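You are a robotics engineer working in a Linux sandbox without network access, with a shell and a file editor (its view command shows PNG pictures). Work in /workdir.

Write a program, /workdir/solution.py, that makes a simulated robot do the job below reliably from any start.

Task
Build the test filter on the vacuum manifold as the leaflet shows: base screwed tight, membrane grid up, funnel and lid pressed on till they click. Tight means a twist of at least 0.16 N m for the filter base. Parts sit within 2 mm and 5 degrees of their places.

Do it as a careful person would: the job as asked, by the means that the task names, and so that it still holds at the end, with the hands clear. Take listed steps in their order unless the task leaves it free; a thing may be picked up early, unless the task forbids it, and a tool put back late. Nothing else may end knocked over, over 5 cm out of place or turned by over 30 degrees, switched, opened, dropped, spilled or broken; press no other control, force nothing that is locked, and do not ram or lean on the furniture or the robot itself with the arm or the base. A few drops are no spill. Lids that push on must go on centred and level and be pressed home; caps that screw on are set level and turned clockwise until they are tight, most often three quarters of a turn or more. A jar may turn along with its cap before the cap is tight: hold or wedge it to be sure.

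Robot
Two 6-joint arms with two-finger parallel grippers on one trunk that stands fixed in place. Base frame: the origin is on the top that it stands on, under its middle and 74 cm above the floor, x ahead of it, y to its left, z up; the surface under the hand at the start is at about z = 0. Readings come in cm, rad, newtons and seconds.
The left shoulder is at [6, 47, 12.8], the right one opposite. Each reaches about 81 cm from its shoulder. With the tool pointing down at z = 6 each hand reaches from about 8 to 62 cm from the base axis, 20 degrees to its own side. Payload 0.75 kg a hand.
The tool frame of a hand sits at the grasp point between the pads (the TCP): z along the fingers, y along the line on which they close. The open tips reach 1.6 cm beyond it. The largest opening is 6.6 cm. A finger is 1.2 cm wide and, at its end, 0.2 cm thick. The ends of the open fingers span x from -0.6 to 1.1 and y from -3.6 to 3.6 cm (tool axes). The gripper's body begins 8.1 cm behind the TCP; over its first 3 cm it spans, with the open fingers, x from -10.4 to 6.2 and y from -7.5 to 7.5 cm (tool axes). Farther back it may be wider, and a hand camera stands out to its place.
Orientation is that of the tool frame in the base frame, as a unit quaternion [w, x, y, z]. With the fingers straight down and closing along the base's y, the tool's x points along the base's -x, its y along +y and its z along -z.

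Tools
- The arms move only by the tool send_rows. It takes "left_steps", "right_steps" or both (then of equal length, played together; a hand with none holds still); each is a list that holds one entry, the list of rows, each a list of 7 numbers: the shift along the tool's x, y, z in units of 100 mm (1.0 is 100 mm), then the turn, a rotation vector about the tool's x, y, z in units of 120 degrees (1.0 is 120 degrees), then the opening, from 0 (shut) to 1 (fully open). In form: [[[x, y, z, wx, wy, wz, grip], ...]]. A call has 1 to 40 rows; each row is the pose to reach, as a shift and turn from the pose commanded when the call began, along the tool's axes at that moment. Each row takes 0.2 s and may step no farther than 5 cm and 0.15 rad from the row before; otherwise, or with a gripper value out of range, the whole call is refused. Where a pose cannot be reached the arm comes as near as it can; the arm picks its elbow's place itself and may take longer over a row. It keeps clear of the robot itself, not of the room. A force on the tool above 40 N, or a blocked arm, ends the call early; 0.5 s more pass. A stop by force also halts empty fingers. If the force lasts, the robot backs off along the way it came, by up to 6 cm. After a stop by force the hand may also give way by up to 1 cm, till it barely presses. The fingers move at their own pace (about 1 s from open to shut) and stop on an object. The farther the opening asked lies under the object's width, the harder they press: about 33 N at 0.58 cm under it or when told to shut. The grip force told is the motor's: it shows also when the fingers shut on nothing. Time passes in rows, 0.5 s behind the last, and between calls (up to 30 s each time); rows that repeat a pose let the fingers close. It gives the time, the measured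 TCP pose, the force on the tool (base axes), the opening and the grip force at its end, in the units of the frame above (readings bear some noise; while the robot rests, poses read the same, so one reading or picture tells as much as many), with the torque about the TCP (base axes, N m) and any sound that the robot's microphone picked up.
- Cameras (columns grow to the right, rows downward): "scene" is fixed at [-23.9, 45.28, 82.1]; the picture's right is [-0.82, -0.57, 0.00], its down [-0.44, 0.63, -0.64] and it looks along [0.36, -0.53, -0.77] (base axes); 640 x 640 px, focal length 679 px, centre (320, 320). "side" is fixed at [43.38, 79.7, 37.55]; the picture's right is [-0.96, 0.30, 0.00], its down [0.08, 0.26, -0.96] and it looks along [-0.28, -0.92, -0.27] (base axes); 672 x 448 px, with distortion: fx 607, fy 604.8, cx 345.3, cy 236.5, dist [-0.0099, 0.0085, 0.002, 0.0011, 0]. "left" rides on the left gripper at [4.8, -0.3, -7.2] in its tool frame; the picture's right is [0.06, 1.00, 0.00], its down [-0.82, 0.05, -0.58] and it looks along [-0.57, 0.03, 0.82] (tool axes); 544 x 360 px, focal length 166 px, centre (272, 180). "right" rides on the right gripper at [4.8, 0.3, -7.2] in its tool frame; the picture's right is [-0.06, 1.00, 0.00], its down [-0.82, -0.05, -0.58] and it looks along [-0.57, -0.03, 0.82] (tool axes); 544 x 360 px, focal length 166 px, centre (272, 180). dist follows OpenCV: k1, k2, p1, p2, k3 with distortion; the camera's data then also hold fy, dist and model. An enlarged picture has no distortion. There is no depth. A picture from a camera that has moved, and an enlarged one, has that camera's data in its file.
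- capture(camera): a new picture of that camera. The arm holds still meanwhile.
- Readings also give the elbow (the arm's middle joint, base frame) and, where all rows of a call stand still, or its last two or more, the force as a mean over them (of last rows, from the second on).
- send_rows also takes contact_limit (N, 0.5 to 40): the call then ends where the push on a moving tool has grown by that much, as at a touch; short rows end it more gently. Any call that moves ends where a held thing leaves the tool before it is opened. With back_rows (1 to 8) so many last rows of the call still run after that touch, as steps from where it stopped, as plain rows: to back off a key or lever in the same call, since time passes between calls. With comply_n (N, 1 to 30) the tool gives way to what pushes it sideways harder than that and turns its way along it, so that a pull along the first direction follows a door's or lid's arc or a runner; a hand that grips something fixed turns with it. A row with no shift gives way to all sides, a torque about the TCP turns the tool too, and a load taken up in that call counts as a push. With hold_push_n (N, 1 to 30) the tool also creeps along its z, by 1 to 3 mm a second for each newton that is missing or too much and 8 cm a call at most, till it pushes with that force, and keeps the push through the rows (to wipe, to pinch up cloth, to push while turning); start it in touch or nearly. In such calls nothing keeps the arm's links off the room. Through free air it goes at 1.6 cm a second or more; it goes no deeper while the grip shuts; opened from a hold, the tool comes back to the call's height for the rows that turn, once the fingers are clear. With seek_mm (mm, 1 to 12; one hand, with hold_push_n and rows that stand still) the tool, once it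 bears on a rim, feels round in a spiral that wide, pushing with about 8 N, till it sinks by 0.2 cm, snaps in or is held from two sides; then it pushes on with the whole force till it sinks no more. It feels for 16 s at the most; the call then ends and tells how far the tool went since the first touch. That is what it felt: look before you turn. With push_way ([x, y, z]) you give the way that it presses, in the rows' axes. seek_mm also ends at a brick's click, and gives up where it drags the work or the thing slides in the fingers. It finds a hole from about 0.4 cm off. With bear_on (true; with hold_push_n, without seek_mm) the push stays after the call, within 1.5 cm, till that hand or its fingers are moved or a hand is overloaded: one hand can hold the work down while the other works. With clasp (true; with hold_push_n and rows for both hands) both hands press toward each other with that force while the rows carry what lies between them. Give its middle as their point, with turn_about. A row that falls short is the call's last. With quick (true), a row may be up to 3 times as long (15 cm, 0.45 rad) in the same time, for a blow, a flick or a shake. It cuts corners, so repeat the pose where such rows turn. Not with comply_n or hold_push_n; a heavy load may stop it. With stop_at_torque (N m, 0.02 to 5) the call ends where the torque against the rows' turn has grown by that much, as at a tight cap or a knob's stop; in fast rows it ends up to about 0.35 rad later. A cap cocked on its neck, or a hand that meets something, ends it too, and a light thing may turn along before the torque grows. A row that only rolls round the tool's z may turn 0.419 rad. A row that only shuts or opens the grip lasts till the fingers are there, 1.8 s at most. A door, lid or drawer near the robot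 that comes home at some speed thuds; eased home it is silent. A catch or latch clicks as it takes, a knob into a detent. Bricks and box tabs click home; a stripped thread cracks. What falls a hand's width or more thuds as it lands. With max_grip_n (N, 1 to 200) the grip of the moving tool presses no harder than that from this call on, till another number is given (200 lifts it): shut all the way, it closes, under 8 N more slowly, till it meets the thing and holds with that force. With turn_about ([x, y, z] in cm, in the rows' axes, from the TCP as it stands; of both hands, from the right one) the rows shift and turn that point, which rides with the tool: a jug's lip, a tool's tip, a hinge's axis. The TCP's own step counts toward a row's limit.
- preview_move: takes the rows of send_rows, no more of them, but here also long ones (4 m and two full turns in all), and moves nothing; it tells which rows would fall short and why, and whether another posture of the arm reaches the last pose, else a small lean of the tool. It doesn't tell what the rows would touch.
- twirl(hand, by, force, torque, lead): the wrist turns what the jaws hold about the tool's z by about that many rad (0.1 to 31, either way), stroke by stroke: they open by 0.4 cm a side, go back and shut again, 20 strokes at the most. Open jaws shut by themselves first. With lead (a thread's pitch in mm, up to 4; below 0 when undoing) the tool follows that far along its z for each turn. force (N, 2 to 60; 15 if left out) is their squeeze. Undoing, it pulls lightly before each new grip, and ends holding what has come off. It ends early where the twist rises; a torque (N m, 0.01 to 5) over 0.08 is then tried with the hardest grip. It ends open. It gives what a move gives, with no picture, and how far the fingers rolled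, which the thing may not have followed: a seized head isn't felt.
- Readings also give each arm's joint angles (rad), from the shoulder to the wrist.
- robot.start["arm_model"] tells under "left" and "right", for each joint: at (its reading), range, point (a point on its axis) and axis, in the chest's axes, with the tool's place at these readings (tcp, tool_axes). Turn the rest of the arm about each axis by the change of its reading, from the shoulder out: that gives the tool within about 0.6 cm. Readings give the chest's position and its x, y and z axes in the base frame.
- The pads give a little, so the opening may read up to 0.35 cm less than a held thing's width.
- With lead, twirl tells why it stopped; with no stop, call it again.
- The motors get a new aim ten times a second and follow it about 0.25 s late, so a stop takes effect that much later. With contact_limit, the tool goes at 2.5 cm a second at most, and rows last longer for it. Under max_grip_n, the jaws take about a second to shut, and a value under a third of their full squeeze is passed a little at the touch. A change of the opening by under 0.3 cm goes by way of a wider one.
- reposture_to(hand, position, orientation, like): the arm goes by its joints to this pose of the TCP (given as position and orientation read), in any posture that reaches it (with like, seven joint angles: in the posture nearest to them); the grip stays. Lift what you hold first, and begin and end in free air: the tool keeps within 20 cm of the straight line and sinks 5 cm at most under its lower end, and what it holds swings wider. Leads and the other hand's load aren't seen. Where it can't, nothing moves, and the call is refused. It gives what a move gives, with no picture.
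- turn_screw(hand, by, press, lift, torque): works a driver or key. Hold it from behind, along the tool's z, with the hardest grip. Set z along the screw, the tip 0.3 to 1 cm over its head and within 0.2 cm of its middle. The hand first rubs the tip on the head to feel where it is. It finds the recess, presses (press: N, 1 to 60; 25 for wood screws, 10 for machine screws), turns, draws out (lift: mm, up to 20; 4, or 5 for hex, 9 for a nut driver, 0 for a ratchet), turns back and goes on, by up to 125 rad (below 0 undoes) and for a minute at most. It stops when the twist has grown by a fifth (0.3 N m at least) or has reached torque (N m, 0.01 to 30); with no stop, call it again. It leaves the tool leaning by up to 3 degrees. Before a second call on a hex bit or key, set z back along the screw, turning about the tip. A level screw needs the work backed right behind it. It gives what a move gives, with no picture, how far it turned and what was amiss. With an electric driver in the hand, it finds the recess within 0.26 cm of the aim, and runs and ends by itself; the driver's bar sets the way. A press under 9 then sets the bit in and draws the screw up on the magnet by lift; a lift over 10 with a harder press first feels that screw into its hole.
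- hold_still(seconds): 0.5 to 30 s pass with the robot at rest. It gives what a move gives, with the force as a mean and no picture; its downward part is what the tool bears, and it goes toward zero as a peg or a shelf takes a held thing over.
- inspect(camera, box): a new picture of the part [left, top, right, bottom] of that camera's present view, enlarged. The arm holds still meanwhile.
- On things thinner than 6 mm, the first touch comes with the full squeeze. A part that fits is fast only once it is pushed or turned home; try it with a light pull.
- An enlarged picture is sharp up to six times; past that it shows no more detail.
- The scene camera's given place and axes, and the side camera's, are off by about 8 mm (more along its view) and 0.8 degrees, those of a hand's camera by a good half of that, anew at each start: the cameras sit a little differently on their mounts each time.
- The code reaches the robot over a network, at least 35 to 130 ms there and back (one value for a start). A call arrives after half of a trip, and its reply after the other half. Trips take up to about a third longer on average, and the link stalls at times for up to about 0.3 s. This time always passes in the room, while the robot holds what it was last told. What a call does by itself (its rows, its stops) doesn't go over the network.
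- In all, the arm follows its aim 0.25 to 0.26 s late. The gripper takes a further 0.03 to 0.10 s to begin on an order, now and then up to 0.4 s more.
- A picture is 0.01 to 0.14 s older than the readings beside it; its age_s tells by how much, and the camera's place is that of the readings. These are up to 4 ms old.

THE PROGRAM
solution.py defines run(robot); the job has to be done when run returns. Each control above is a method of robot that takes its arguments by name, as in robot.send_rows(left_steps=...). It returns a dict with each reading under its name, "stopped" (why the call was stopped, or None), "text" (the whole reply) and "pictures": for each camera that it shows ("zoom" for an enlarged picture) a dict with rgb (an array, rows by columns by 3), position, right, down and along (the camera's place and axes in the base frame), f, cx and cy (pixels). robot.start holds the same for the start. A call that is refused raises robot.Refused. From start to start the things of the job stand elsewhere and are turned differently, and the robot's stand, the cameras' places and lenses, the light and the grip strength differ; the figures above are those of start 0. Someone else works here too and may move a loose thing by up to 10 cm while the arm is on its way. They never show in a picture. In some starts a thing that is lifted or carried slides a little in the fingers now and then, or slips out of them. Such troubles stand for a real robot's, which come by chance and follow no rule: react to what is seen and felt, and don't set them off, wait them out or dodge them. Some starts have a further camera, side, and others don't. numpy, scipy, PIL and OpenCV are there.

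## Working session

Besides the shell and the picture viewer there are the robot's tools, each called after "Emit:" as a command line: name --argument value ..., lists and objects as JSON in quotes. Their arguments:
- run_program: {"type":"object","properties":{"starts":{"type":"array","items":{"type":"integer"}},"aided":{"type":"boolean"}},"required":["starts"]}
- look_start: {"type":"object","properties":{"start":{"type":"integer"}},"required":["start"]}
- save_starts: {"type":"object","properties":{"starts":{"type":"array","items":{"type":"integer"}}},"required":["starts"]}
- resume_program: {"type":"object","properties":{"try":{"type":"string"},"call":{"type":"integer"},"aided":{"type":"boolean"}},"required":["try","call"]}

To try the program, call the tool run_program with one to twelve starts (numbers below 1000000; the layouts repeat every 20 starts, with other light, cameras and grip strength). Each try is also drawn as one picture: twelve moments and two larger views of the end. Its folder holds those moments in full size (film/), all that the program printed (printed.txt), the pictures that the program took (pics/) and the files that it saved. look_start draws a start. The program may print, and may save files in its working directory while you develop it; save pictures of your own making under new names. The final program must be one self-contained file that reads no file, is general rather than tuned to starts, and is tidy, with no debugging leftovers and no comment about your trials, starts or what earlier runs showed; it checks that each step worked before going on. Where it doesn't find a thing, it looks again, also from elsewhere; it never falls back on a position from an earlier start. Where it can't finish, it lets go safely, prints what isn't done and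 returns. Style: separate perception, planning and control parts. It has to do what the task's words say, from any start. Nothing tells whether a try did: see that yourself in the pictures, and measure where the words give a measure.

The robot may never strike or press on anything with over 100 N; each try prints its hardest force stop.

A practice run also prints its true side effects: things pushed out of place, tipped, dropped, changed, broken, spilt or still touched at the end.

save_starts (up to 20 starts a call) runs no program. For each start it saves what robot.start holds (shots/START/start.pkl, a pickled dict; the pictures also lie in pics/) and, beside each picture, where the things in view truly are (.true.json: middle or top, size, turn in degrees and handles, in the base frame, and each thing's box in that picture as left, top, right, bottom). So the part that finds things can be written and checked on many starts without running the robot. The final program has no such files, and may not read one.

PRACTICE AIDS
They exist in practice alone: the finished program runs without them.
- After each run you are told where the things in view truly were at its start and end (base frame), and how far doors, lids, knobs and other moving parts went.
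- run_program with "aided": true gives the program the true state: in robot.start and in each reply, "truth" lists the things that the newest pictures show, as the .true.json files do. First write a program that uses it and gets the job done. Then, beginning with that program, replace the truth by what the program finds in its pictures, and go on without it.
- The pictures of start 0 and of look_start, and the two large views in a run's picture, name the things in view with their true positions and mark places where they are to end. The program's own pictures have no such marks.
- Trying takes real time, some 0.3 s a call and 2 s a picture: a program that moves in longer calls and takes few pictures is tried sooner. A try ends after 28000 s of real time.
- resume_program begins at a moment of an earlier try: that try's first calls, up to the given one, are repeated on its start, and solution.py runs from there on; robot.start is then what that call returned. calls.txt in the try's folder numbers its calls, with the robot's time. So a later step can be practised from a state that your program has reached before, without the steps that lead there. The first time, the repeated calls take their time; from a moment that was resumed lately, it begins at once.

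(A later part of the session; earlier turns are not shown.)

```bash
cd /workdir; cat src/a_base.py src/b_shapes.py src/c_view.py
```

```text
"""Builds the test filter on the vacuum manifold.

The parts are found in the scene camera, then measured, held and guided with the hand
cameras: the outlines of the known shapes are fitted to enlarged pictures, so that the held
part and its seat are both known in the frame of the fingers, whatever the arm's own errors.

Lengths are in cm and angles in rad. A pose is a 4 x 4 matrix.
"""
import re
from dataclasses import dataclass

import cv2
import numpy as np
from scipy.ndimage import gaussian_filter1d, maximum_filter
from scipy.spatial.transform import Rotation

# ======================================================================================
# Geometry
# ======================================================================================

UP = np.array([0.0, 0.0, 1.0])
FINGERS_DOWN = np.diag([-1.0, 1.0, -1.0])


def make_pose(position=(0, 0, 0), rotation=np.eye(3)):
    pose = np.eye(4)
    pose[:3, :3], pose[:3, 3] = rotation, position
    return pose


def inverse(pose):
    return make_pose(-pose[:3, :3].T @ pose[:3, 3], pose[:3, :3].T)


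def apply(pose, points):
    return np.asarray(points) @ pose[:3, :3].T + pose[:3, 3]


def turn(vector):
    return Rotation.from_rotvec(vector).as_matrix()


def turn_vector(rotation):
    return Rotation.from_matrix(rotation).as_rotvec()


def turn_between(a, b):
    """The smallest rotation vector that takes the unit vector a to b."""
    normal = np.cross(a, b)
    size = np.linalg.norm(normal)
    return normal * np.arctan2(size, a @ b) / max(size, 1e-12)


def offset(start, end):
    """The shift and the rotation vector from one pose to another."""
    return np.r_[end[:3, 3] - start[:3, 3], turn_vector(end[:3, :3] @ start[:3, :3].T)]


def upright(position, yaw=0.0):
    return make_pose(position, turn(UP * yaw))


def pointing_down(position, yaw):
    return make_pose(position, turn(UP * yaw) @ FINGERS_DOWN)


def yaw_of(pose):
    """The heading of a thing that stands upright or of a tool that points down."""
    return np.arctan2(-pose[0, 1], pose[1, 1])


def aside(pose, other):
    """How far apart two poses are, seen from above."""
    return np.hypot(*(pose[:2, 3] - other[:2, 3]))


def lean(pose):
    """The angle between a pose's z axis and the vertical."""
    return np.arccos(min(abs(pose[2, 2]), 1.0))


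def ramp(values, low, high):
    """0 at low, 1 at high, and level beyond both."""
    return np.clip((values - low) / (high - low), 0.0, 1.0)


# ======================================================================================
# The things of the job
# ======================================================================================


@dataclass(frozen=True)
class Rim:
    """A circular edge of a round part, and how it shows in a picture."""
    radius: float
    height: float
    side: str          # the stretch that shows: "all", "near" or "far"
    channel: str       # the colour channel that steps across it
    inside: int        # +1 where that channel is higher inside the circle, else -1
    outline: bool = False


@dataclass(frozen=True)
class Part:
    name: str
    colour: str
    radius: float
    band: tuple        # the heights between which the part is that wide
    height: float
    grip: tuple        # its width where it is gripped, and the height of the fingertips there
    seat: float        # the height of its foot above the bench, once it is in place
    entry: float       # how far it sinks to there from where it first can touch
    rims: tuple


BASE = Part("filter base", "orange", 2.88, (2.1, 3.2), 3.6, (5.7, 1.05), 7.5, 1.45, (
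    Rim(2.91, 3.15, "far", "orange", 1, True), Rim(2.9, 2.14, "near", "orange", 1, True),
    Rim(2.46, 3.57, "far", "orange", 1, True), Rim(2.44, 3.6, "near", "light", 1),
    Rim(2.125, 3.43, "far", "light", -1)))
DISC = Part("support disc", "steel", 2.1, (0.1, 0.9), 1.0, (4.2, 0.3), 10.72, 0.4, (
    Rim(2.06, 0.9, "far", "dull", 1, True), Rim(2.06, 0.9, "near", "plain", 1, True)))
RING = Part("membrane ring", "green", 2.44, (0.0, 1.0), 1.0, (4.9, 0.3), 11.1, 0.65, (
    Rim(2.44, 1.0, "far", "green", 1, True), Rim(2.44, 0.0, "near", "green", 1, True),
    Rim(2.13, 1.0, "near", "green", -1), Rim(2.13, 0.88, "far", "light", 1)))
FUNNEL = Part("filter funnel", "clear", 2.87, (0.0, 7.5), 7.5, (5.7, 4.4), 10.7, 1.4, (
    Rim(2.85, 7.5, "far", "cool", 1, True), Rim(2.83, 1.45, "near", "cool", 1, True),
    Rim(2.13, 1.65, "far", "light", -1), Rim(2.52, 1.95, "far", "light", 1)))
LID = Part("vented lid", "blue", 2.95, (0.7, 1.05), 2.6, (1.8, 1.55), 17.55, 0.7, (
    Rim(2.95, 1.0, "far", "blue", 1, True), Rim(2.95, 0.7, "near", "blue", 1, True),
    Rim(0.9, 2.45, "far", "blue", -1), Rim(0.9, 1.1, "near", "blue", -1)))
PARTS = (BASE, DISC, RING, FUNNEL, LID)

PLATE = np.array([8.44, 4.96, 0.8])     # the manifold's plate: half length, half width, top
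PITCH = 2.0                            # of the thread of its nipple, in mm
TAB = np.array([10.75, 1.2, 0.2])       # the lugs at its ends
EASEL = np.array([9.65, 21.0, 26.5])    # the leaflet's easel: half depth, half width, top


# One finger in the tool frame, with y counted from its pad: the corners of its tip's outline
# as the hand camera sees it, and its whole body.
FINGERTIP = np.array([(1.49, 0.86, -0.9), (0.87, 0.14, 1.6), (0.87, 0, 1.6), (-0.13, 0, 1.6), (-0.53, 0, -0.9)])
FINGER = np.vstack([FINGERTIP, [(2.5, 1.9, -4.5), (-1.5, 0, -4.5), (2.2, 0, -4.5), (-1.5, 1.9, -4.5)]])


OPENING = 6.6                           # of the open fingers
TIP = 1.6                               # how far they reach beyond the TCP

# ======================================================================================
# Perception: pictures and colours
# ======================================================================================


def log_colours(rgb):
    """Per pixel: log(red / green), log(blue / green) and log(green)."""
    logs = np.log(cv2.GaussianBlur(rgb.astype(np.float32), (0, 0), 0.7) + 4.0)
    return np.dstack([logs[..., 0] - logs[..., 1], logs[..., 2] - logs[..., 1], logs[..., 1]])


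def bench_colour(rgb):
    """The pale green of the bench in a picture; other colours are judged against it."""
    colours = log_colours(rgb).reshape(-1, 3)
    red, blue, light = colours.T
    usable = (abs(red - blue) < 0.3) & (light > 3.9) & (red + blue > -0.45)
    greenest = np.percentile((red + blue)[usable], 4)
    return np.median(colours[usable & (red + blue < greenest + 0.06)], axis=0)


def camera_pose(picture):
    axes = np.column_stack([picture["right"], picture["down"], picture["along"]])
    return make_pose(picture["position"], Rotation.from_matrix(axes).as_matrix())


def zoom_box(pixels, size):
    """The smallest box of the picture's own shape that holds these pixels."""
    low, high = np.clip([pixels.min(0), pixels.max(0)], 0, size)
    half = size * max(*((high - low) / size), 1 / 6) / 2
    middle = np.clip((low + high) / 2, half, size - half)
    return [int(round(edge)) for edge in (*(middle - half), *(middle + half))]


class View:
    """A picture, the pose of its camera, and the colour maps drawn from it."""

    def __init__(self, picture, bench, camera=None):
        self.rgb = picture["rgb"]
        self.camera = camera_pose(picture) if camera is None else camera
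        self.focal = picture["f"]
        self.centre = np.array([picture["cx"], picture["cy"]]) - 0.5
        self.size = np.array(self.rgb.shape[1::-1])
        red, blue, light = np.moveaxis(log_colours(self.rgb) - bench.astype(np.float32), 2, 0)
        grey, warm = red + blue, red - blue
        bench_pixels = (abs(grey) < 0.05) & (abs(warm) < 0.1) & (light > -0.8)
        if bench_pixels.mean() > 0.05:
            light = light - np.median(light[bench_pixels])
        lit = ramp(light, -1.05, -0.8)
        # Edge channels, scaled so that a clean edge is a step of about 1. Of several, any may show the edge.
        greyness, warmth = np.clip(grey, -0.1, 0.3) / 0.2, np.clip(warm, 0.05, 0.8) / 0.6
        self.channels = {
            "light": [np.exp(light) / 0.3], "dark": [np.clip(-light, 0.2, 1.4) / 0.8],
            "grey": [greyness], "cool": [np.clip(-warm, -0.025, 0.14) / 0.07],
            "green": [np.clip(-red, -0.1, 0.45) / 0.3], "orange": [warmth],
            "blue": [np.clip(-warm, 0, 0.9) / 0.7], "plain": [greyness, -warmth],
            "dull": [greyness, -warmth, -np.clip(light, -1, 0.3) / 0.5]}
        # Classes, from 0 to 1.
        self.classes = {
            "bench": ramp(abs(grey), 0.1, 0.05) * ramp(abs(warm), 0.2, 0.12) * ramp(light, -1.4, -1.1),
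            "orange": ramp(warm, 0.5, 0.9), "blue": ramp(red, -0.05, -0.15) * ramp(blue, 0.2, 0.35),
            "green": ramp(grey, -0.12, -0.3), "lit": lit,
            "steel": ramp(grey, 0.1, 0.16) * ramp(abs(warm), 0.13, 0.08) * lit,
            "clear": ramp(grey, 0.04, 0.08) * ramp(grey, 0.24, 0.18) * ramp(warm, 0.02, -0.02)
            * ramp(warm, -0.2, -0.14) * lit,
            "paper": ramp(grey, 0.1, 0.15) * ramp(warm, 0.05, 0.1) * ramp(warm, 0.35, 0.25) * lit}

    def project(self, points):
        local = apply(inverse(self.camera), points)
        return self.centre + self.focal * local[..., :2] / np.maximum(local[..., 2:], 1e-3)

    def lift(self, pixel, height):
        """The point at that height which a pixel shows."""
        ray = self.camera[:3, :3] @ np.r_[(pixel - self.centre) / self.focal, 1.0]
        return self.camera[:3, 3] + ray * (height - self.camera[2, 3]) / ray[2]

    def shows(self, pixels, margin=0):
        return np.all((pixels >= margin) & (pixels <= self.size - 1 - margin), axis=-1)

    @staticmethod
    def sample(image, pixels, outside=0.0):
        flat = np.clip(pixels, -1e4, 1e4).reshape(-1, 2).astype(np.float32)
        padded = np.pad(flat, ((0, -len(flat) % 1024), (0, 0))).reshape(-1, 1024, 2)
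        values = cv2.remap(image.astype(np.float32), padded, None, cv2.INTER_LINEAR, borderValue=outside)
        return values.ravel()[:len(flat)].reshape(pixels.shape[:-1])

    def share(self, name, points, outside=0.0):
        """How far each of these points of the room shows the named class."""
        return self.sample(self.classes[name], self.project(points), outside)


# ======================================================================================
# Perception: searching the bench
# ======================================================================================


def grid(low, high, step):
    xs, ys = (np.arange(a, b + 1e-6, step) for a, b in zip(low, high))
    return np.stack([*np.meshgrid(xs, ys, indexing="ij"), np.zeros((len(xs), len(ys)))], axis=-1)


def peaks(scores, spots, floor, count=4):
    """The best local maxima of a score map, as (score, spot)."""
    found = (scores == maximum_filter(scores, 9)) & (scores > floor)
    return [(scores[found][i], spots[found][i]) for i in np.argsort(-scores[found])[:count]]


def silhouette(part, spots, eye, grow):
    """Points along the outline that the part has from the eye at each spot, grown outward."""
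    toward = eye - spots
    heading = np.arctan2(toward[..., 1], toward[..., 0])[..., None]
    reach = np.linalg.norm(toward[..., :2], axis=-1, keepdims=True)
    near = np.arccos(np.minimum(part.radius / np.maximum(reach, 1e-3), 1.0))
    around = np.linspace(-np.pi, np.pi, 20, endpoint=False) + 0 * heading
    heights = np.where(abs(around) < near, *part.band)
    if part is FUNNEL:
        flank = np.tile(np.linspace(*part.band, 6)[1:-1], 2) + 0 * heading
        around = np.concatenate([around, near * np.repeat([-1, 1], 4)], axis=-1)
        heights = np.concatenate([heights, flank], axis=-1)
    radius = part.radius + grow
    offsets = [radius * np.cos(heading + around), radius * np.sin(heading + around), heights]
    return spots[..., None, :] + np.stack(offsets, axis=-1)


def search_part(view, part, spots):
    """Candidates for the part's foot among the spots: its colour within, the bench around."""
    eye = view.camera[:3, 3]
    inset = {RING: 0.2, FUNNEL: 0.5}.get(part, 0.35)
    edge = view.share(part.colour, silhouette(part, spots, eye, -inset))
    around = view.share("bench", silhouette(part, spots, eye, 0.55))
    core = silhouette(part, spots, eye, -1.1)
    filling = 1 - view.share("bench", core) if part is RING else view.share(part.colour, core)
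    scores = (edge * around).mean(-1) * (0.3 + 0.7 * edge.mean(-1)) * filling.mean(-1)
    return peaks(scores, spots, 0.04)


def rectangle(half_length, half_width, height, count):
    along, across = np.linspace(-1, 1, 2 * count), np.linspace(-1, 1, count)
    points = [(half_length * a, half_width * s, height) for a in along for s in (-1, 1)]
    return np.array(points + [(half_length * s, half_width * a, height) for a in across for s in (-1, 1)])


def search_shape(score, low, high, yaws, step):
    """The best (score, pose) of an upright shape over a region: a coarse pass, then a fine one."""
    for _ in range(2):
        spots = grid(low, high, step)
        scores = np.array([score(lambda points: spots[..., None, :] + points @ turn(UP * yaw).T)
                           for yaw in yaws])
        k, i, j = np.unravel_index(scores.argmax(), scores.shape)
        best = scores.max(), upright(spots[i, j], yaws[k])
        low, high = spots[i, j, :2] - 1.5 * step, spots[i, j, :2] + 1.5 * step
        yaws, step = yaws[k] + np.linspace(-1, 1, 9) * (yaws[1] - yaws[0]), step / 4
    return best


def search_manifold(view):
    inner = rectangle(PLATE[0] - 0.7, PLATE[1] - 0.7, PLATE[2], 6)
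    outer = rectangle(PLATE[0] + 0.9, PLATE[1] + 0.9, PLATE[2] / 2, 6)

    def score(placed):
        steel = view.share("steel", placed(inner))
        return (steel * view.share("bench", placed(outer))).mean(-1) * steel.mean(-1)
    return search_shape(score, (6, -20), (32, 20), np.radians(np.arange(0, 180, 6)), 0.8)[1]


def search_easel(view):
    """The easel's pose; its x axis points from the foot of the leaflet toward its back."""
    def face(rises, sides):
        return np.array([(EASEL[0] * (1.9 * r - 1), EASEL[1] * s, EASEL[2] * r) for r in rises for s in sides])
    inner = face((0.04, 0.2, 0.5, 0.9), np.linspace(-0.95, 0.95, 9))
    before = np.array([(-EASEL[0] - 1.2, EASEL[1] * s, 0) for s in np.linspace(-1, 1, 9)])
    outer = np.vstack([before, face((0.02, 0.08), (-1.06, 1.06))])

    def score(placed):
        return view.share("paper", placed(inner), 0.5).mean(-1) * view.share("bench", placed(outer), 0.4).mean(-1)
    yaws = np.radians(np.arange(-30, 31, 5))
    return max(search_shape(score, (25, -40), (65, 40), yaws, 1.5),
               search_shape(score, (-45, -40), (-5, 40), yaws + np.pi, 1.5), key=lambda found: found[0])[1]
```

```bash
cd /workdir; cat src/d_fit.py src/e_plan.py
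```

```text
# ======================================================================================
# Perception: fitting known shapes to a picture
# ======================================================================================


@dataclass
class Contour:
    """Points of an edge, in an order that has the inside on the left as the camera sees it."""
    points: np.ndarray
    tangents: np.ndarray
    channel: str
    inside: int
    outline: bool = True


@dataclass
class Fit:
    pose: np.ndarray
    support: float     # the share of the edge points in sight that the picture bears out
    count: int         # how many these are


def line(start, end, channel, count):
    start, end = np.array(start, float), np.array(end, float)
    direction = (end - start) / np.linalg.norm(end - start)
    return Contour(np.linspace(start, end, count), np.tile(direction, (count, 1)), channel, 1)


def rim_contours(rims, eye):
    """The stretches of these rims that the eye sees, and the flanks of a tall part."""
    heading, contours = np.arctan2(eye[1], eye[0]), []

    def grazing(rim):
        return np.arccos(min(rim.radius / max(np.hypot(eye[0], eye[1]), 1e-3), 1.0))

    def points_of(rim, angles):
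        return np.column_stack([rim.radius * np.cos(heading + angles), rim.radius * np.sin(heading + angles),
                                np.full(len(angles), rim.height)])

    for rim in rims:
        around = np.linspace(-np.pi, np.pi, int(24 + 24 * rim.radius), endpoint=False)
        seen = (rim.side == "all") | ((abs(around) < grazing(rim)) == (rim.side == "near"))
        points = points_of(rim, around)
        for other in rims:
            if rim.outline and other.outline and other is not rim:
                crossing = eye + (points - eye) * (other.height - eye[2]) / (rim.height - eye[2])
                seen &= np.hypot(crossing[:, 0], crossing[:, 1]) > other.radius - 0.01
        if seen.any():
            tangents = np.cross(UP, points) / rim.radius
            contours.append(Contour(points[seen], tangents[seen], rim.channel, rim.inside, rim.outline))
    if rims[0].height - rims[-1].height > 4 and grazing(rims[0]) > 0.3:
        for side in (1, -1):
            ends = [points_of(rim, np.array([side * grazing(rim)]))[0] for rim in rims[1::-1]]
            contours.append(line(*ends[::side], rims[0].channel, 20))
    return contours


def plate_contours():
    (length, width, top), contours = PLATE, []
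    for side in (1, -1):
        mirror = np.array([side, side, 1])
        for start, end, count in (((length - 0.4, width), (0.4 - length, width), 50),
                                  ((length, 0.4 - width), (length, -TAB[1] - 0.5), 14),
                                  ((length, TAB[1] + 0.5), (length, width - 0.4), 14)):
            contours.append(line(mirror * (*start, top), mirror * (*end, top), "grey", count))
    return contours


def project_contour(view, contour, pose):
    """A contour's points, their pixels, and its directions along and inward in the picture."""
    points = apply(pose, contour.points)
    pixels = view.project(points)
    along = view.project(points + 0.01 * contour.tangents @ pose[:3, :3].T) - pixels
    along /= np.maximum(np.linalg.norm(along, axis=1, keepdims=True), 1e-9)
    return points, pixels, along, along[:, ::-1] * (1, -1)


def find_edges(view, contour, pose, reach, hidden):
    """Looks across a contour for its edge. Gives points, normals, edge pixels, strengths, in sight."""
    points, pixels, along, normals = project_contour(view, contour, pose)
    steps = np.arange(-np.ceil(reach) - 4, np.ceil(reach) + 5)
    across = pixels[:, None] + steps[:, None] * normals[:, None]
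    lanes = across + np.array([-2, 0, 2])[:, None, None, None] * along[:, None]
    profiles = [view.sample(channel, lanes).mean(0) for channel in view.channels[contour.channel]]
    slope = np.max(4.5 * contour.inside * gaussian_filter1d(profiles, 1.2, axis=2, order=1), axis=0)
    free = view.shows(across, 4) & (view.sample(hidden, across) < 0.5)
    crest = (slope >= np.roll(slope, 1, 1)) & (slope > np.roll(slope, -1, 1)) & (abs(steps) <= reach + 0.5)
    merit = np.minimum(slope, 0.9 + 0.1 * slope) * crest * free * np.exp(-0.5 * (steps / reach) ** 2)
    best, each = np.clip(merit.argmax(1), 1, len(steps) - 2), np.arange(len(points))
    before, at, after = (slope[each, best + k] for k in (-1, 0, 1))
    found = steps[best] + np.clip(0.5 * (before - after) / np.minimum(before - 2 * at + after, -1e-6), -1, 1)
    strength = ramp(at, 0.15, 0.5) * (merit.max(1) > 0)
    return points, normals, pixels + found[:, None] * normals, strength, free[:, len(steps) // 2]


def slide_shape(view, contours, pose, search, slack, hidden):
    """Shifts a pose sideways, by up to search (px), to where its outline fits best."""
    steps = np.arange(-search, search + 1, slack / 2)
    shifts = np.stack(np.meshgrid(steps, steps), axis=-1).reshape(-1, 1, 2)
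    score, middles = 0.0, []
    for contour in contours:
        points, pixels, _, normals = (x[::2] for x in project_contour(view, contour, pose))
        within, without = pixels + shifts + slack * normals, pixels + shifts - slack * normals
        step = np.max([contour.inside * (view.sample(channel, within) - view.sample(channel, without))
                       for channel in view.channels[contour.channel]], axis=0)
        blind = np.maximum(view.sample(hidden, within, 1.0), view.sample(hidden, without, 1.0))
        score = score + np.where(blind > 0.5, 0.3, np.clip(step, -0.3, 0.8)).sum(1)
        middles.append(points)
    middle = np.vstack(middles).mean(0)
    moved = view.lift(view.project(middle) + shifts[np.argmax(score), 0], middle[2])
    return make_pose(moved - middle) @ pose


def fit_shape(view, shape, guess, shift, tilt, search, hidden=None):
    """Fits a shape's pose to the picture.

    shape(eye) gives the contours seen from an eye in the shape's frame. The pose may leave the
    guess by about shift and tilt. The outline is also sought as far as search to each side of
    the guess, and lower and higher.
    """
    hidden = np.zeros(view.rgb.shape[:2], np.float32) if hidden is None else hidden
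    outline = [c for c in shape(apply(inverse(guess), view.camera[:3, 3])) if c.outline]
    depth = apply(inverse(view.camera) @ guess, np.vstack([c.points for c in outline]))[:, 2].mean()
    per_cm = view.focal / max(depth, 3.0)
    best = refine_shape(view, shape, guess, shift, tilt, per_cm, hidden)
    for rise in (0, -0.5, 0.5, -1.0, -1.6):
        if best.support < 0.9:
            start = make_pose(UP * rise) @ guess
            start = slide_shape(view, outline, start, search * per_cm, max(0.2 * per_cm, 2.0), hidden)
            fit = refine_shape(view, shape, start, shift, tilt, per_cm, hidden)
            best = fit if fit.support > best.support + 0.03 else best
    return best


def refine_shape(view, shape, guess, shift, tilt, per_cm, hidden):
    """Draws the contours to the nearest edges, from a good guess."""
    pose = guess
    prior = np.diag(1 / np.r_[shift * np.ones(3), tilt * np.ones(3)] ** 2)
    for pixels in np.geomspace(max(0.3 * per_cm, 4.0), 2.5, 6):
        contours = [c for c in shape(apply(inverse(pose), view.camera[:3, 3])) if c.outline or pixels < 7]
        found = [find_edges(view, c, pose, pixels, hidden) for c in contours]
        points, normals, edges, strength, in_sight = (np.concatenate(x) for x in zip(*found))
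        local = apply(inverse(pose), points)
        for scale in pixels * np.array([1.0, 0.6, 0.35, 0.25]):
            points = apply(pose, local)
            here = view.project(points)
            errors = ((edges - here) * normals).sum(1)
            slopes = np.column_stack([((view.project(points + 1e-3 * axis) - here) * normals).sum(1) * 1e3
                                      for axis in np.eye(3)])
            jacobian = np.hstack([slopes, np.cross(points - pose[:3, 3], slopes)])
            trust = strength / (1 + (errors / scale) ** 2) ** 2 / (3 * scale) ** 2
            step = np.linalg.solve(jacobian.T @ (jacobian * trust[:, None]) + prior,
                                   jacobian.T @ (trust * errors) - prior @ offset(guess, pose))
            pose = make_pose(pose[:3, 3] + step[:3], turn(step[3:]) @ pose[:3, :3])
    good = in_sight & (strength > 0.2) & (abs(errors) < 1.5)
    return Fit(pose, good.sum() / max(in_sight.sum(), 1), int(good.sum()))


def finger_contours(opening):
    """The outline of the fingertips, in the tool frame."""
    contours = []
    for side in (1, -1):
        corners = (FINGERTIP + (0, opening / 2, 0)) * (1, side, 1)
        for first, count in ((0, 16), (2, 12), (3, 20)):
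            start, end = corners[first:first + 2][::side]
            contours.append(line(0.92 * start + 0.08 * end, 0.08 * start + 0.92 * end, "dark", count))
    return contours


def finger_bodies(opening):
    return [(FINGER + (0, opening / 2, 0)) * (1, side, 1) for side in (1, -1)]


def round_body(circles):
    around = np.linspace(0, 2 * np.pi, 24, endpoint=False)
    return np.array([(r * np.cos(a), r * np.sin(a), z) for r, z in circles for a in around])


def part_body(part, margin=0.0):
    circles = [(part.radius, z) for z in part.band] + [(rim.radius, rim.height) for rim in part.rims]
    return round_body([(r + margin, z) for r, z in circles + [(0.6 * part.radius, 0.0)]])


def manifold_bodies(top):
    """The pipe with its hose barb, and what stands on it up to that height."""
    pipe = [(x, 1.7 * np.cos(a), 4 + 1.7 * np.sin(a)) for x in (-7, 7) for a in np.arange(8) * np.pi / 4]
    stack = round_body([(1.5, 5), (1.5, 7.8)] + ([(3.0, 10), (3.0, top)] if top > 10 else [(1.0, top)]))
    return [np.array(pipe + [(-10, 0, 4), (10, 0, 4)]), stack]


def cover(view, bodies, margin=5):
    """The pixels that these convex bodies hide."""
    mask = np.zeros(view.rgb.shape[:2], np.uint8)
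    for body in bodies:
        cv2.fillConvexPoly(mask, cv2.convexHull(np.clip(view.project(body), -2e4, 2e4).astype(np.int32)), 1)
    return cv2.dilate(mask, np.ones((2 * margin + 1,) * 2, np.uint8)).astype(np.float32)



# ======================================================================================
# Planning: clear grasps and routes
# ======================================================================================

FEET = {"left": np.array([6.0, 47.0, 0.0]), "right": np.array([6.0, -47.0, 0.0])}    # of the arms
REACH = 59.0                            # from the shoulder to the wrist, with a little to spare
WRIST = 7.2                             # the wrist's height over the shoulder, less the TCP's over the bench


@dataclass
class Block:
    """An obstacle on the bench: an upright box with rounded corners, or with no sides a cylinder."""
    pose: np.ndarray
    radius: float
    top: float
    half: tuple = (0.0, 0.0)

    def distance(self, points):
        flat = apply(inverse(self.pose), points)[..., :2]
        side = np.linalg.norm(np.maximum(abs(flat) - self.half, 0), axis=-1) - self.radius
        above = points[..., 2] - self.top
        return np.hypot(np.maximum(side, 0), np.maximum(above, 0)) + np.minimum(np.maximum(side, above), 0)


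def robot_blocks():
    pole = [Block(upright((x, 0, 0)), radius, top)
            for x, radius, top in ((0, 4.6, 4.5), (0, 3.3, 9), (-2, 2, 16), (-5, 2, 26), (-8, 2, 60))]
    return pole + [Block(upright(foot), 9.0, 2.0) for foot in FEET.values()]


def manifold_blocks(pose, top):
    level = upright(pose[:3, 3] * (1, 1, 0), yaw_of(pose))
    return [Block(level, 0, PLATE[2], PLATE[:2]), Block(level, 1.7, 5.8, (8.5, 0)),
            Block(level, 3.0 if top > 10 else 1.5, top)]


def easel_blocks(pose):
    """The leaning leaflet as a flight of steps, and the wall behind it."""
    depth, width, top = EASEL
    steps = [Block(pose @ upright((depth * rise, 0, 0)), 0, top * (rise + 1 / 16), (depth * (1 - rise), width))
             for rise in np.arange(8) / 8]
    return steps + [Block(pose @ upright((depth + 15, 0, 0)), 0, 100, (10, 60))]


def gripper_points(opening):
    """Points on the outside of the gripper, in the tool frame."""
    fingers = [(0.4 + x * (0.6 + 0.2 * back), side * (opening / 2 + 0.2 + 0.3 * back), TIP - back)
               for back in (0, 2, 4, 6, 8) for x in (-1, 1) for side in (-1, 1)]
    rail = [(x, y, z) for x in (-3, 3) for y in np.linspace(-7.5, 7.5, 7) for z in (-8.1, -12)]
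    mounts = ((4, -6.5), (6.2, -6.5), (6.2, -11), (-6, -9), (-10.4, -10), (-14, -12), (-14, -17))
    return np.array(fingers + rail + [(x, y, z) for x, z in mounts for y in (-2.5, 0, 2.5)])


def distances(blocks, points):
    return np.min([block.distance(points) for block in blocks], axis=0)


def clearances(blocks, poses, points):
    """For each pose of the tool, how near these points of it come to any block."""
    return distances(blocks, np.array([apply(pose, points) for pose in poses])).min(-1)


def raised(pose, height):
    return make_pose(UP * height) @ pose


def over(goal, pose, gap):
    """The tool's pose at a gap above a goal, for a tool that comes straight down from this pose.

    The arm misreads its tilt, so what stands upright seems to lean: the tool keeps to the place
    where the goal's axis passes its present height.
    """
    height = pose[2, 3] - goal[2, 3]
    return make_pose(UP * gap + height * (goal[:3, 2] / goal[2, 2] - UP) * (lean(goal) < 0.12)) @ goal


def blend(start, end, share):
    step = share * offset(start, end)
    return make_pose(start[:3, 3] + step[:3], turn(step[3:]) @ start[:3, :3])


def fill_in(poses, stride, swing=0.12):
    """The poses along straight legs through these, at most a stride and a swing apart."""
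    path = []
    for start, end in zip(poses, poses[1:]):
        leg = offset(start, end)
        count = int(max(np.linalg.norm(leg[:3]) / stride, np.linalg.norm(leg[3:]) / swing)) + 1
        path += [blend(start, end, (k + 1) / count) for k in range(count)]
    return path


def bearing(hand, position):
    """The heading from the arm's foot to a place."""
    return np.arctan2(*(position - FEET[hand])[1::-1])


def ceiling(hand, position):
    """How high the arm can hold its TCP over a place, with the fingers down."""
    return np.sqrt(max(REACH ** 2 - np.sum((position - FEET[hand])[:2] ** 2), 0)) - WRIST


def wrist_roll(hand, pose):
    return (yaw_of(pose) - bearing(hand, pose[:3, 3]) + np.pi) % (2 * np.pi) - np.pi


def halfway(hand, start, goal, place):
    """The tool over a place, with its wrist rolled half of the way: the short way round may be barred."""
    return pointing_down(place, bearing(hand, place) + (wrist_roll(hand, start) + wrist_roll(hand, goal)) / 2)


def plain_hold(part, slant=0.0):
    """A hold is the tool's pose in the frame of the part. This one leans about the line of closing."""
    tips = pointing_down(UP * (part.grip[1] + 0.5 * abs(slant)), 0)
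    return tips @ make_pose(rotation=turn((0, slant, 0))) @ make_pose((0, 0, -TIP))


def tool_pose(pose, yaw, hold):
    """The tool's pose, at a heading, that has this hold on a round part at that pose."""
    level = make_pose(pose[:3, 3], turn(turn_between(UP, pose[:3, 2])))
    return level @ upright((0, 0, 0), yaw - yaw_of(hold)) @ hold


def stance_choices(hand, spot, holds, blocks):
    """(cost, heading, hold) for the tool over a spot, the best first: clear of all else, and upright."""
    points, ahead, choices = gripper_points(OPENING), bearing(hand, spot), []
    for hold in holds:
        for roll in np.radians(np.arange(-150, 151, 15)):
            pose = tool_pose(upright(spot), ahead + roll, hold)
            room = clearances(blocks, [raised(pose, height) for height in (0, 4, 8)], points).min()
            if room > 0.3:
                cost = 3 / min(room, 5.0) + 12 * lean(hold) + 0.5 * abs(roll)
                choices.append((cost, ahead + roll, hold))
    return sorted(choices, key=lambda choice: choice[0])


def route_choices(hand, start, goal, blocks, points, lowest):
    """Clear routes, the best first: up, across by way of a corner, and down."""
    def at_height(pose, height):
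        return raised(pose, max(min(height, ceiling(hand, pose[:3, 3])) - pose[2, 3], 0))

    middle = (start[:3, 3] + goal[:3, 3]) / 2
    corners = [middle] + [np.array([x, y, 0]) for x in (13, 20, 27) for y in (start[1, 3], middle[1], goal[1, 3])]
    needed, routes = min(1.5, clearances(blocks, [start, goal], points).min() - 0.3), []
    for height in np.unique(np.maximum([middle[2], 12, 16, 20, 24, 28], max(min(start[2, 3], goal[2, 3]), lowest))):
        for corner in corners:
            between = at_height(halfway(hand, start, goal, corner * (1, 1, 0)), height)
            route = [start, at_height(start, height), between, at_height(goal, height), goal]
            room = clearances(blocks, fill_in(route, 2.0, 0.25), points)
            if room.min() > needed and between[2, 3] >= min(start[2, 3], goal[2, 3]) - 0.1:
                length = np.linalg.norm(np.diff([pose[:3, 3] for pose in route], axis=0), axis=1).sum()
                routes.append((length + 2 * np.maximum(4 - room, 0).sum(), route[1:]))
    return [route for _, route in sorted(routes, key=lambda entry: entry[0])]


def free_spots(part, hands, blocks):
    """Places on the bench with room around them that all these hands reach, the best first."""
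    spots = grid((8, -30), (32, 30), 1.5).reshape(-1, 3)
    spots = spots[[min(ceiling(hand, spot) for hand in hands) > part.height + 7 for spot in spots]]
    low, high = (distances(blocks, spots + UP * height) for height in (0, part.grip[1] + 9))
    merit = np.minimum(np.minimum(low - part.radius, high - 6), 5) - 0.02 * np.linalg.norm(spots - (18, 0, 0), axis=1)
    return [spots[i] for i in np.argsort(-merit) if low[i] > part.radius + 1.5]


class Bench:
    """What is known of the things on the bench."""

    def __init__(self):
        self.manifold = None                # its pose, as the building arm reads it
        self.top = 9.0                      # of what stands on it
        self.easel = []
        self.loose = list(PARTS)            # the parts that lie on the bench
        self.spots = {}                     # where they were last seen
        self.misses = []                    # (part, spot) where a close look has found nothing

    def fixtures(self):
        return robot_blocks() + ([] if self.manifold is None else manifold_blocks(self.manifold, self.top))

    def blocks(self, without=None):
        parts = [Block(upright(spot), part.radius, part.height)
                 for part, spot in self.spots.items() if part is not without]
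        return self.fixtures() + self.easel + parts

    def seat(self, part):
        return self.manifold @ make_pose(UP * part.seat)

    def note_parts(self, view, around=None):
        """Notes where a view shows loose parts, on the whole bench or closely around a spot; gives those."""
        spots = grid((-8, -48), (44, 48), 0.4) if around is None else grid(around[:2] - 14, around[:2] + 14, 0.25)
        seen = {}
        for part in (part for part in (BASE, LID, RING, FUNNEL, DISC) if part in self.loose):
            taken = list(seen.values()) + [spot for missed, spot in self.misses if missed is part]
            for score, spot in search_part(view, part, spots):
                moved = np.linalg.norm(spot - self.spots.get(part, spot)) > 4
                free = distances(self.fixtures(), spot) > 0.5 and distances(self.easel, spot) > -1
                if score > (0.45 if moved else 0.2) and free and all(np.linalg.norm(spot - t) > 3 for t in taken):
                    seen[part] = spot
                    if moved or around is not None or part not in self.spots:
                        self.spots[part] = spot
                    break
        return seen

    def strike_out(self, part):
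        self.misses.append((part, self.spots.pop(part)))
```

```bash
cd /workdir; cat src/f_arm.py
```

```text
# ======================================================================================
# Control: one arm and its camera
# ======================================================================================


class Trouble(Exception):
    """A step has not worked."""


class Link:
    """Passes calls on to the robot, and counts the snap fits that are heard to be fast."""

    def __init__(self, robot):
        self.robot, self.start, self.snaps = robot, robot.start, 0

    def call(self, name, **arguments):
        try:
            reply = getattr(self.robot, name)(**arguments)
        except self.robot.Refused as refusal:
            raise Trouble(f"the robot has refused a call ({refusal})") from refusal
        for sound in re.findall("snap|click|pop", " ".join(re.findall("heard:.*", reply["text"]))):
            self.snaps = max(self.snaps + (-1 if sound == "pop" else 1), 0)
        return reply


class Arm:
    def __init__(self, link, hand):
        self.link, self.hand, self.opening = link, hand, 1.0
        self.note(link.start)
        picture = link.start["pictures"][hand]
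        self.mount = inverse(self.pose) @ camera_pose(picture)
        self.camera = self.mount            # in the frame of the fingers, once that is measured
        self.bench = bench_colour(picture["rgb"])
        self.wide = View(picture, self.bench, np.eye(4))
        self.home = pointing_down(FEET[hand] * (0, 0.9, 0) + (21, 0, 30), 0)

    def note(self, reply):
        w, *xyz = reply[f"{self.hand}_orientation"]
        self.pose = make_pose(reply[f"{self.hand}_position"], Rotation.from_quat([*xyz, w]).as_matrix())
        self.width = reply[f"{self.hand}_width"]
        return reply

    # ---- moving -----------------------------------------------------------------------

    def steps(self, path, origin):
        rows, last = [], np.zeros(3)
        for leg in (inverse(origin) @ pose for pose in path):
            vector = turn_vector(leg[:3, :3])
            if np.linalg.norm(vector - last) > np.pi:       # more than half a turn from the origin
                vector *= 1 - 2 * np.pi / np.linalg.norm(vector)
            rows.append([*leg[:3, 3] / 10, *vector / (2 * np.pi / 3), self.opening])
            last = vector
        return {f"{self.hand}_steps": [np.array(rows).tolist()]}

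    def send(self, path, origin, **options):
        return self.note(self.link.call("send_rows", **self.steps(path, origin), **options))

    def preview(self, route):
        """What the robot has against a route; nothing if it is in reach."""
        path = fill_in([self.pose] + route, 8.0, 0.5)
        text = self.link.call("preview_move", **self.steps(path, self.pose))["text"]
        return text if "fall short" in text else ""

    def follow(self, route, stride=3.0, **options):
        """Moves along straight legs through these poses."""
        path = [self.pose] + fill_in([self.pose] + route, stride)
        for first in range(0, len(path) - 1, 40):
            reply = self.send(path[first + 1:first + 41], path[first], **options)
            if reply["stopped"]:
                raise Trouble(reply["stopped"])

    def settle(self, goal, across, along, stride=0.5, slack=2.6):
        """Creeps to a pose, against the joints' friction, till the readings agree with it.

        It rises or sinks in short strides, and only while it is in line with the goal. It gives
        up where it trails the way down by more than the slack.
        """
        start, asked = self.pose[2, 3], 0.0
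        for _ in range(14 + int(abs(goal[2, 3] - start) / stride)):
            error = offset(self.pose, goal)
            if aside(self.pose, goal) < across and abs(error[2]) < along and np.linalg.norm(error[3:]) < 0.02:
                return
            step = error * (0.8, 0.8, 0.8, 0.4, 0.4, 0.7)
            step[2] = np.clip(step[2], -stride, stride) * (aside(self.pose, goal) < across + 0.12)
            asked += step[2]
            if self.pose[2, 3] - start - asked > slack:
                return
            self.follow([make_pose(self.pose[:3, 3] + step[:3], turn(step[3:]) @ self.pose[:3, :3])], 1.0)

    def guide(self, aim, gaps, across):
        """Comes down to each of these heights over a goal that aim() measures anew; gives the goal."""
        goal = aim()
        for gap in gaps:
            for _ in range(3):
                self.settle(over(goal, self.pose, gap), across + 0.03 * gap, 0.12 + 0.1 * gap)
                goal = aim()
                if aside(self.pose, over(goal, self.pose, gap)) < 2 * across + 0.03 * gap:
                    break
        return goal

    def grip(self, width):
        self.opening = float(np.clip(width / OPENING, 0, 1))
        self.send([self.pose] * 3, self.pose)

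    def push(self, force):
        """Bears straight down with that force."""
        self.send([self.pose] * 7, self.pose, hold_push_n=force, push_way=(-self.pose[2, :3]).tolist())

    def twirl(self, angle, torque):
        """Turns what is between the fingers, which end open; tells whether it has met that torque."""
        reply = self.link.call("twirl", hand=self.hand, by=angle, force=15, torque=torque, lead=np.sign(angle) * PITCH)
        self.opening = 1.0
        return "torque" in (self.note(reply)["stopped"] or "")

    # ---- looking ----------------------------------------------------------------------

    def look(self, points=None):
        """A view in the base frame as this arm reads it, enlarged about the points if any are given."""
        if points is None:
            picture = self.link.call("capture", camera=self.hand)["pictures"][self.hand]
        else:
            box = zoom_box(self.wide.project(apply(inverse(self.pose @ self.camera), points)), self.wide.size)
            picture = self.link.call("inspect", camera=self.hand, box=box)["pictures"]["zoom"]
        self.pose = camera_pose(picture) @ inverse(self.mount)
        return View(picture, self.bench, self.pose @ self.camera)

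    def fingers(self):
        return [apply(self.pose, body) for body in finger_bodies(self.width)]

    def calibrate(self):
        """Measures where the camera sits from how it sees the open fingertips."""
        self.bench = bench_colour(self.look().rgb)
        view = self.look(apply(self.pose, [(x, y, z) for x in (-1, 2) for y in (-5, 5) for z in (-1, 2.5)]))
        fit = fit_shape(view, lambda eye: finger_contours(self.width), self.pose, 0.5, 0.008, 1.5)
        if fit.support > 0.6:
            self.camera = inverse(fit.pose) @ view.camera
        return fit.support > 0.6

    def measure_part(self, part, guess, shift, tilt, search):
        view = self.look(apply(guess, part_body(part, 0.5 + 0.7 * search)))
        hidden = cover(view, [] if part is FUNNEL else self.fingers())
        return fit_shape(view, lambda eye: rim_contours(part.rims, eye), guess, shift, tilt, search, hidden)

    def measure_manifold(self, guess, top, search, in_hand=()):
        view = self.look(apply(guess, rectangle(*PLATE[:2] + 1 + 0.6 * search, PLATE[2], 2)))
        bodies = self.fingers() + [apply(guess, body) for body in manifold_bodies(top)] + list(in_hand)
        return fit_shape(view, lambda eye: plate_contours(), guess, (2, 2, 0.5), 0.1, search, cover(view, bodies))
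```

```bash
cd /workdir; cat src/g_job.py
```

```text
# ======================================================================================
# Control: the job
# ======================================================================================

LOOKOUTS = (((22, 32), 45), ((24, 20), -140), ((20, 12), 100), ((26, 26), -40))    # place and roll (degrees)
TIGHT = 0.25                # N m
PUSHES = (7, 10, 13, 16, 20, 25, 30)
SNAPS = {FUNNEL: 1, LID: 2}
ATTEMPTS = 12


@dataclass
class Load:
    arm: Arm
    part: Part
    hold: np.ndarray

    @property
    def pose(self):
        return self.arm.pose @ inverse(self.hold)


class Job:
    def __init__(self, robot):
        self.link = Link(robot)
        self.arms = {hand: Arm(self.link, hand) for hand in FEET}
        self.builder = None                 # the arm nearer to the manifold
        self.bench = Bench()
        self.scene_shift = np.eye(4)        # corrects the scene camera's place
        self.load = None
        self.to_do = list(PARTS)

    # ---- finding things ---------------------------------------------------------------

    def scene(self, picture=None):
        picture = picture or self.link.call("capture", camera="scene")["pictures"]["scene"]
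        return View(picture, bench_colour(picture["rgb"]), self.scene_shift @ camera_pose(picture))

    def nearer_arm(self, pose):
        return self.arms["left" if pose[1, 3] > 0 else "right"]

    def prepare(self):
        """Parks the arms, measures their cameras, and finds the manifold, the easel and the parts."""
        for arm in self.arms.values():
            arm.follow([make_pose((-4, 0, 4)) @ arm.pose, arm.home])
            if not arm.calibrate():
                raise Trouble(f"the {arm.hand} camera does not show the fingertips")
        bench, view = self.bench, self.scene()
        manifold, easel = search_manifold(view), search_easel(view)
        bench.easel, guess = easel_blocks(easel), manifold
        for _ in range(3):
            self.builder = arm = self.nearer_arm(guess)
            self.clear_away(arm)
            self.travel(arm, pointing_down(guess[:3, 3] * (1, 1, 0) + (1, 0, 21), 0))
            close_view = arm.look()
            fit = arm.measure_manifold(search_manifold(close_view), bench.top, 2.0)
            guess = fit.pose
            if fit.support > 0.7 and self.nearer_arm(guess) is arm:
                break
        else:
            raise Trouble("the manifold was not found")
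        shift = (guess[:3, 3] - manifold[:3, 3]) * (1, 1, 0)
        self.scene_shift = make_pose(shift * (np.linalg.norm(shift) < 7))
        bench.manifold, bench.easel = guess, easel_blocks(self.scene_shift @ easel)
        view.camera = self.scene_shift @ view.camera
        bench.note_parts(view)
        bench.note_parts(self.scene(self.link.start["pictures"]["scene"]))
        bench.note_parts(close_view, guess[:3, 3])

    def locate(self, part):
        """Where a loose part lies; if that is not known, looks from above and then with each hand."""
        bench = self.bench
        bench.note_parts(self.scene())
        if part not in bench.spots:
            self.clear_away()
            bench.note_parts(self.scene())
        for (x, y), roll in LOOKOUTS:
            for hand, side in (("left", 1), ("right", -1)):
                if part not in bench.spots:
                    arm, place = self.arms[hand], np.array([x, side * y, 22.0])
                    self.clear_away(arm)
                    self.travel(arm, pointing_down(place, bearing(hand, place) - side * np.radians(roll)))
                    bench.note_parts(arm.look())
        if part not in bench.spots:
            bench.misses = []
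            raise Trouble("it was not found")
        return bench.spots[part]

    def measure_seat(self, part, search=0.6):
        in_hand = [apply(self.load.pose, part_body(part))] if self.load else []
        fit = self.builder.measure_manifold(self.bench.manifold, self.bench.top, search, in_hand)
        if fit.support < 0.6:
            raise Trouble("the manifold is not seen clearly")
        self.bench.manifold = fit.pose
        return self.bench.seat(part)

    def measure_hold(self):
        """Measures how the carried part lies in the fingers now."""
        load = self.load
        fit = load.arm.measure_part(load.part, load.pose, 0.3, 0.03, 0.6)
        if fit.support < 0.4 or load.arm.width < load.part.grip[0] - 0.8:
            raise Trouble("it is not in the fingers as it was")
        load.hold = inverse(fit.pose) @ load.arm.pose
        return load.hold

    def find_on_stack(self, part):
        """The part's pose, if it lies on or about its seat."""
        arm = self.builder
        lookout = tool_pose(self.bench.seat(part), 0, raised(plain_hold(part), part.height - part.grip[1] + 2))
        if aside(arm.pose, lookout) > 1.5:
            self.clear_away(arm)
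            self.travel(arm, lookout)
        elif abs(yaw_of(arm.pose)) > 0.1:
            arm.follow([halfway(arm.hand, arm.pose, lookout, lookout[:3, 3]), lookout])
        fit = arm.measure_part(part, self.measure_seat(part, 1.2), 0.7, 0.1, 1.2)
        return fit.pose if fit.support > 0.45 else None

    # ---- moving about -----------------------------------------------------------------

    def find_route(self, arm, goal, onward=(), tries=8):
        points, lowest = gripper_points(arm.width), FUNNEL.height + TIP + 2
        if self.load and self.load.arm is arm:
            points = np.vstack([points, apply(inverse(self.load.hold), part_body(self.load.part)[::3])])
            if all(part in self.bench.spots for part in self.bench.loose):
                lowest = self.load.hold[2, 3] + 3
        for route in route_choices(arm.hand, arm.pose, goal, self.bench.blocks(), points, lowest)[:tries]:
            objection = arm.preview(route + list(onward))
            if not objection:
                return route
            if onward and "no clear posture" in objection:
                break
        return None

    def travel(self, arm, goal):
        route = self.find_route(arm, goal, tries=20)
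        if route is None:
            raise Trouble(f"the {arm.hand} arm has no clear route")
        arm.follow(route, 2.0 if self.load else 3.5)

    def clear_away(self, keep=None):
        for arm in self.arms.values():
            if arm is not keep and aside(arm.pose, arm.home) > 4:
                self.travel(arm, arm.home)

    def go_over(self, arm, part, spot, holds, height):
        """Brings the tool over a spot where it can come down with one of the holds; gives heading and hold."""
        self.clear_away(arm)
        for _, yaw, hold in stance_choices(arm.hand, spot, holds, self.bench.blocks(part)):
            down = tool_pose(upright(spot), yaw, hold)
            above = raised(down, min(height, ceiling(arm.hand, spot) + 1 - down[2, 3]))
            route = self.find_route(arm, above, [down, raised(down, -0.5)])
            if route:
                arm.follow(route, 2.0 if self.load else 3.5)
                return yaw, hold
        return None

    # ---- picking up and putting down --------------------------------------------------

    def grasp(self, arm, part, pose, yaw, hold):
        """Comes down round a part that is in view, and grips it."""
        def aim():
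            nonlocal pose
            fit = arm.measure_part(part, pose, 0.5, 0.03, 0.6)
            if fit.support < 0.45:
                raise Trouble("it is not seen clearly")
            pose = fit.pose
            return tool_pose(pose, yaw, hold)

        clear, goal = part.height - part.grip[1], tool_pose(pose, yaw, hold)
        if arm.pose[2, 3] - goal[2, 3] > clear + 3:
            arm.follow([over(goal, arm.pose, clear + 2)], 1.0, contact_limit=20)
        arm.guide(aim, [clear + 0.7] + [clear - 1.3] * (clear > 2) + [0.0], 0.08)
        arm.grip(0)
        if abs(arm.width - part.grip[0] + 0.15) > 0.4:
            raise Trouble("the fingers have missed it")
        self.load = Load(arm, part, inverse(pose) @ arm.pose)

    def pick_up(self, part):
        bench, spot = self.bench, self.locate(part)
        arm = self.builder
        if ceiling(arm.hand, spot) < part.height + 6:
            arm = max(self.arms.values(), key=lambda arm: ceiling(arm.hand, spot))
        arm.grip(part.grip[0] + 2.4)
        holds = [plain_hold(part, slant) for slant in np.radians([0, 10, -10, 20, -20])]
        stance = self.go_over(arm, part, spot, holds, part.height - part.grip[1] + 6)
        if stance is None or part not in bench.note_parts(arm.look(), spot):
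            bench.strike_out(part)
            raise Trouble("it is not to be had where it was seen")
        if np.linalg.norm(bench.spots[part] - spot) > 2.5:
            raise Trouble("it has been moved")
        fit = arm.measure_part(part, upright(bench.spots.pop(part)), (1.5, 1.5, 0.3), 0.05, 1.0)
        self.grasp(arm, part, fit.pose, *stance)
        bench.loose.remove(part)
        bench.misses = []
        arm.settle(raised(arm.pose, 2), 0.4, 0.6, 1.0)
        self.measure_hold()

    def release(self):
        """Opens the fingers and draws them straight up, clear of the part."""
        arm, part, self.load = self.load.arm, self.load.part, None
        arm.grip(part.grip[0] + 2.4)
        arm.settle(raised(arm.pose, part.height - part.grip[1] + 1.5), 0.2, 0.6)

    def put_down(self):
        """Stands the carried part on a free spot that the building arm reaches."""
        arm, part = self.load.arm, self.load.part
        for spot in free_spots(part, {arm.hand, self.builder.hand}, self.bench.blocks())[:6]:
            stance = self.go_over(arm, part, spot, [self.load.hold], 3)
            if stance:
                break
        else:
            raise Trouble("there is no room to put it down")
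        arm.settle(tool_pose(upright(spot + UP * 0.8), stance[0], self.measure_hold()), 0.3, 0.3, 1.0)
        arm.push(2)
        self.bench.loose.append(part)
        self.bench.spots[part] = spot
        self.release()

    # ---- building ---------------------------------------------------------------------

    def take(self, part):
        """Gets a good hold on the part with the building arm, wherever it is."""
        if not self.load and part not in self.bench.loose:
            pose = self.find_on_stack(part)
            if pose is None:
                self.bench.loose.append(part)
            else:
                return self.grasp(self.builder, part, pose, 0, plain_hold(part))
        for _ in range(4):
            if not self.load:
                self.pick_up(part)
            if self.load.arm is self.builder and lean(self.load.hold) < 0.07:
                return
            self.put_down()
        raise Trouble("the building arm gets no level hold on it")

    def misfit(self):
        """The carried part's pose, as seen from its seat."""
        self.measure_hold()
        return inverse(self.measure_seat(self.load.part)) @ self.load.pose

    @staticmethod
    def has_entered(part, misfit):
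        return np.hypot(*misfit[:2, 3]) < 0.3 and misfit[2, 3] < part.entry - 0.12

    def set_on(self):
        """Lowers the carried part, centred and level, till it has entered its seat and rests there."""
        arm, part = self.load.arm, self.load.part

        def aim():
            hold = self.measure_hold()
            return tool_pose(self.measure_seat(part) @ make_pose(UP * part.entry), 0, hold)

        if aside(self.load.pose, self.bench.seat(part)) > 1.5:
            self.clear_away(arm)
            self.travel(arm, tool_pose(self.bench.seat(part) @ make_pose(UP * (part.entry + 3)), 0, self.load.hold))
            self.measure_seat(part, 2.0)
        elif self.has_entered(part, self.misfit()):
            return
        else:
            arm.settle(raised(arm.pose, 1.2), 0.3, 0.4)
        goal = arm.guide(aim, (1.0, 0.25), 0.05)
        arm.settle(raised(goal, -min(part.entry / 2, 0.5)), 0.1, 0.12, 0.2, 0.9)
        self.misfit()
        arm.push(3)
        if not self.has_entered(part, self.misfit()):
            raise Trouble("it has not entered its seat")

    def screw_tight(self):
        """Screws the base down, with a new grip for each few strokes, till it bears the torque."""
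        for _ in range(10):
            if self.builder.twirl(14.0, TIGHT):
                return
            self.release()
            self.take(BASE)
        raise Trouble("it does not come tight")

    def press_home(self):
        """Presses harder and harder, till the snap fits up to the carried part have been heard."""
        part = self.load.part
        for force in PUSHES:
            if self.link.snaps >= SNAPS[part]:
                return
            self.builder.push(force)
        if self.misfit()[2, 3] > 0.15:
            raise Trouble("it does not click")
        self.link.snaps = SNAPS[part]

    def check_place(self, part):
        pose = self.find_on_stack(part)
        if pose is None:
            raise Trouble("it is not on its seat")
        misfit = inverse(self.bench.seat(part)) @ pose
        self.placed(misfit)
        if np.hypot(*misfit[:2, 3]) > 0.22 or abs(misfit[2, 3]) > 0.3 or lean(misfit) > 0.07:
            raise Trouble("it does not sit right")
        if self.link.snaps < SNAPS.get(part, 0):
            raise Trouble("a snap fit has come undone")

    def placed(self, misfit):
        pass

    def install(self, part):
        self.take(part)
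        self.set_on()
        if part is BASE:
            self.screw_tight()
        elif part in SNAPS:
            self.press_home()
        self.release()
        self.check_place(part)

    def recover(self, part):
        """After a step has failed: notes a lost part, and draws empty fingers back from the bench."""
        if self.load:
            arm = self.load.arm
            arm.grip(0)
            if arm.width > part.grip[0] - 0.8:
                return
            self.load = None
            if aside(arm.pose, self.bench.manifold) > 6:
                self.bench.loose.append(part)
        for arm in self.arms.values():
            if arm.opening < 0.5 or arm.pose[2, 3] < 12:
                arm.grip(OPENING)
                arm.settle(raised(arm.pose, 3), 0.3, 0.6)
                arm.follow([raised(arm.pose, 3)])
                self.bench.note_parts(arm.look(), arm.pose[:3, 3])

    def build(self):
        self.prepare()
        for part in PARTS:
            for _ in range(ATTEMPTS):
                try:
                    self.install(part)
                    break
                except Trouble as trouble:
                    print(f"{part.name}: {trouble}")
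                    self.recover(part)
            else:
                raise Trouble(f"the {part.name} could not be fitted")
            self.to_do.remove(part)
            self.bench.top = part.seat + part.height

    def finish(self):
        """Lets go of what is carried, and parks both arms."""
        if self.load:
            self.put_down()
        self.clear_away()


def run(robot):
    job = Job(robot)
    for stage in (job.build, job.finish):
        try:
            stage()
        except Trouble as trouble:
            print(f"Stopped: {trouble}.")
    print("Not done: " + ", ".join(part.name for part in job.to_do) + "." if job.to_do else "The filter is built.")
```

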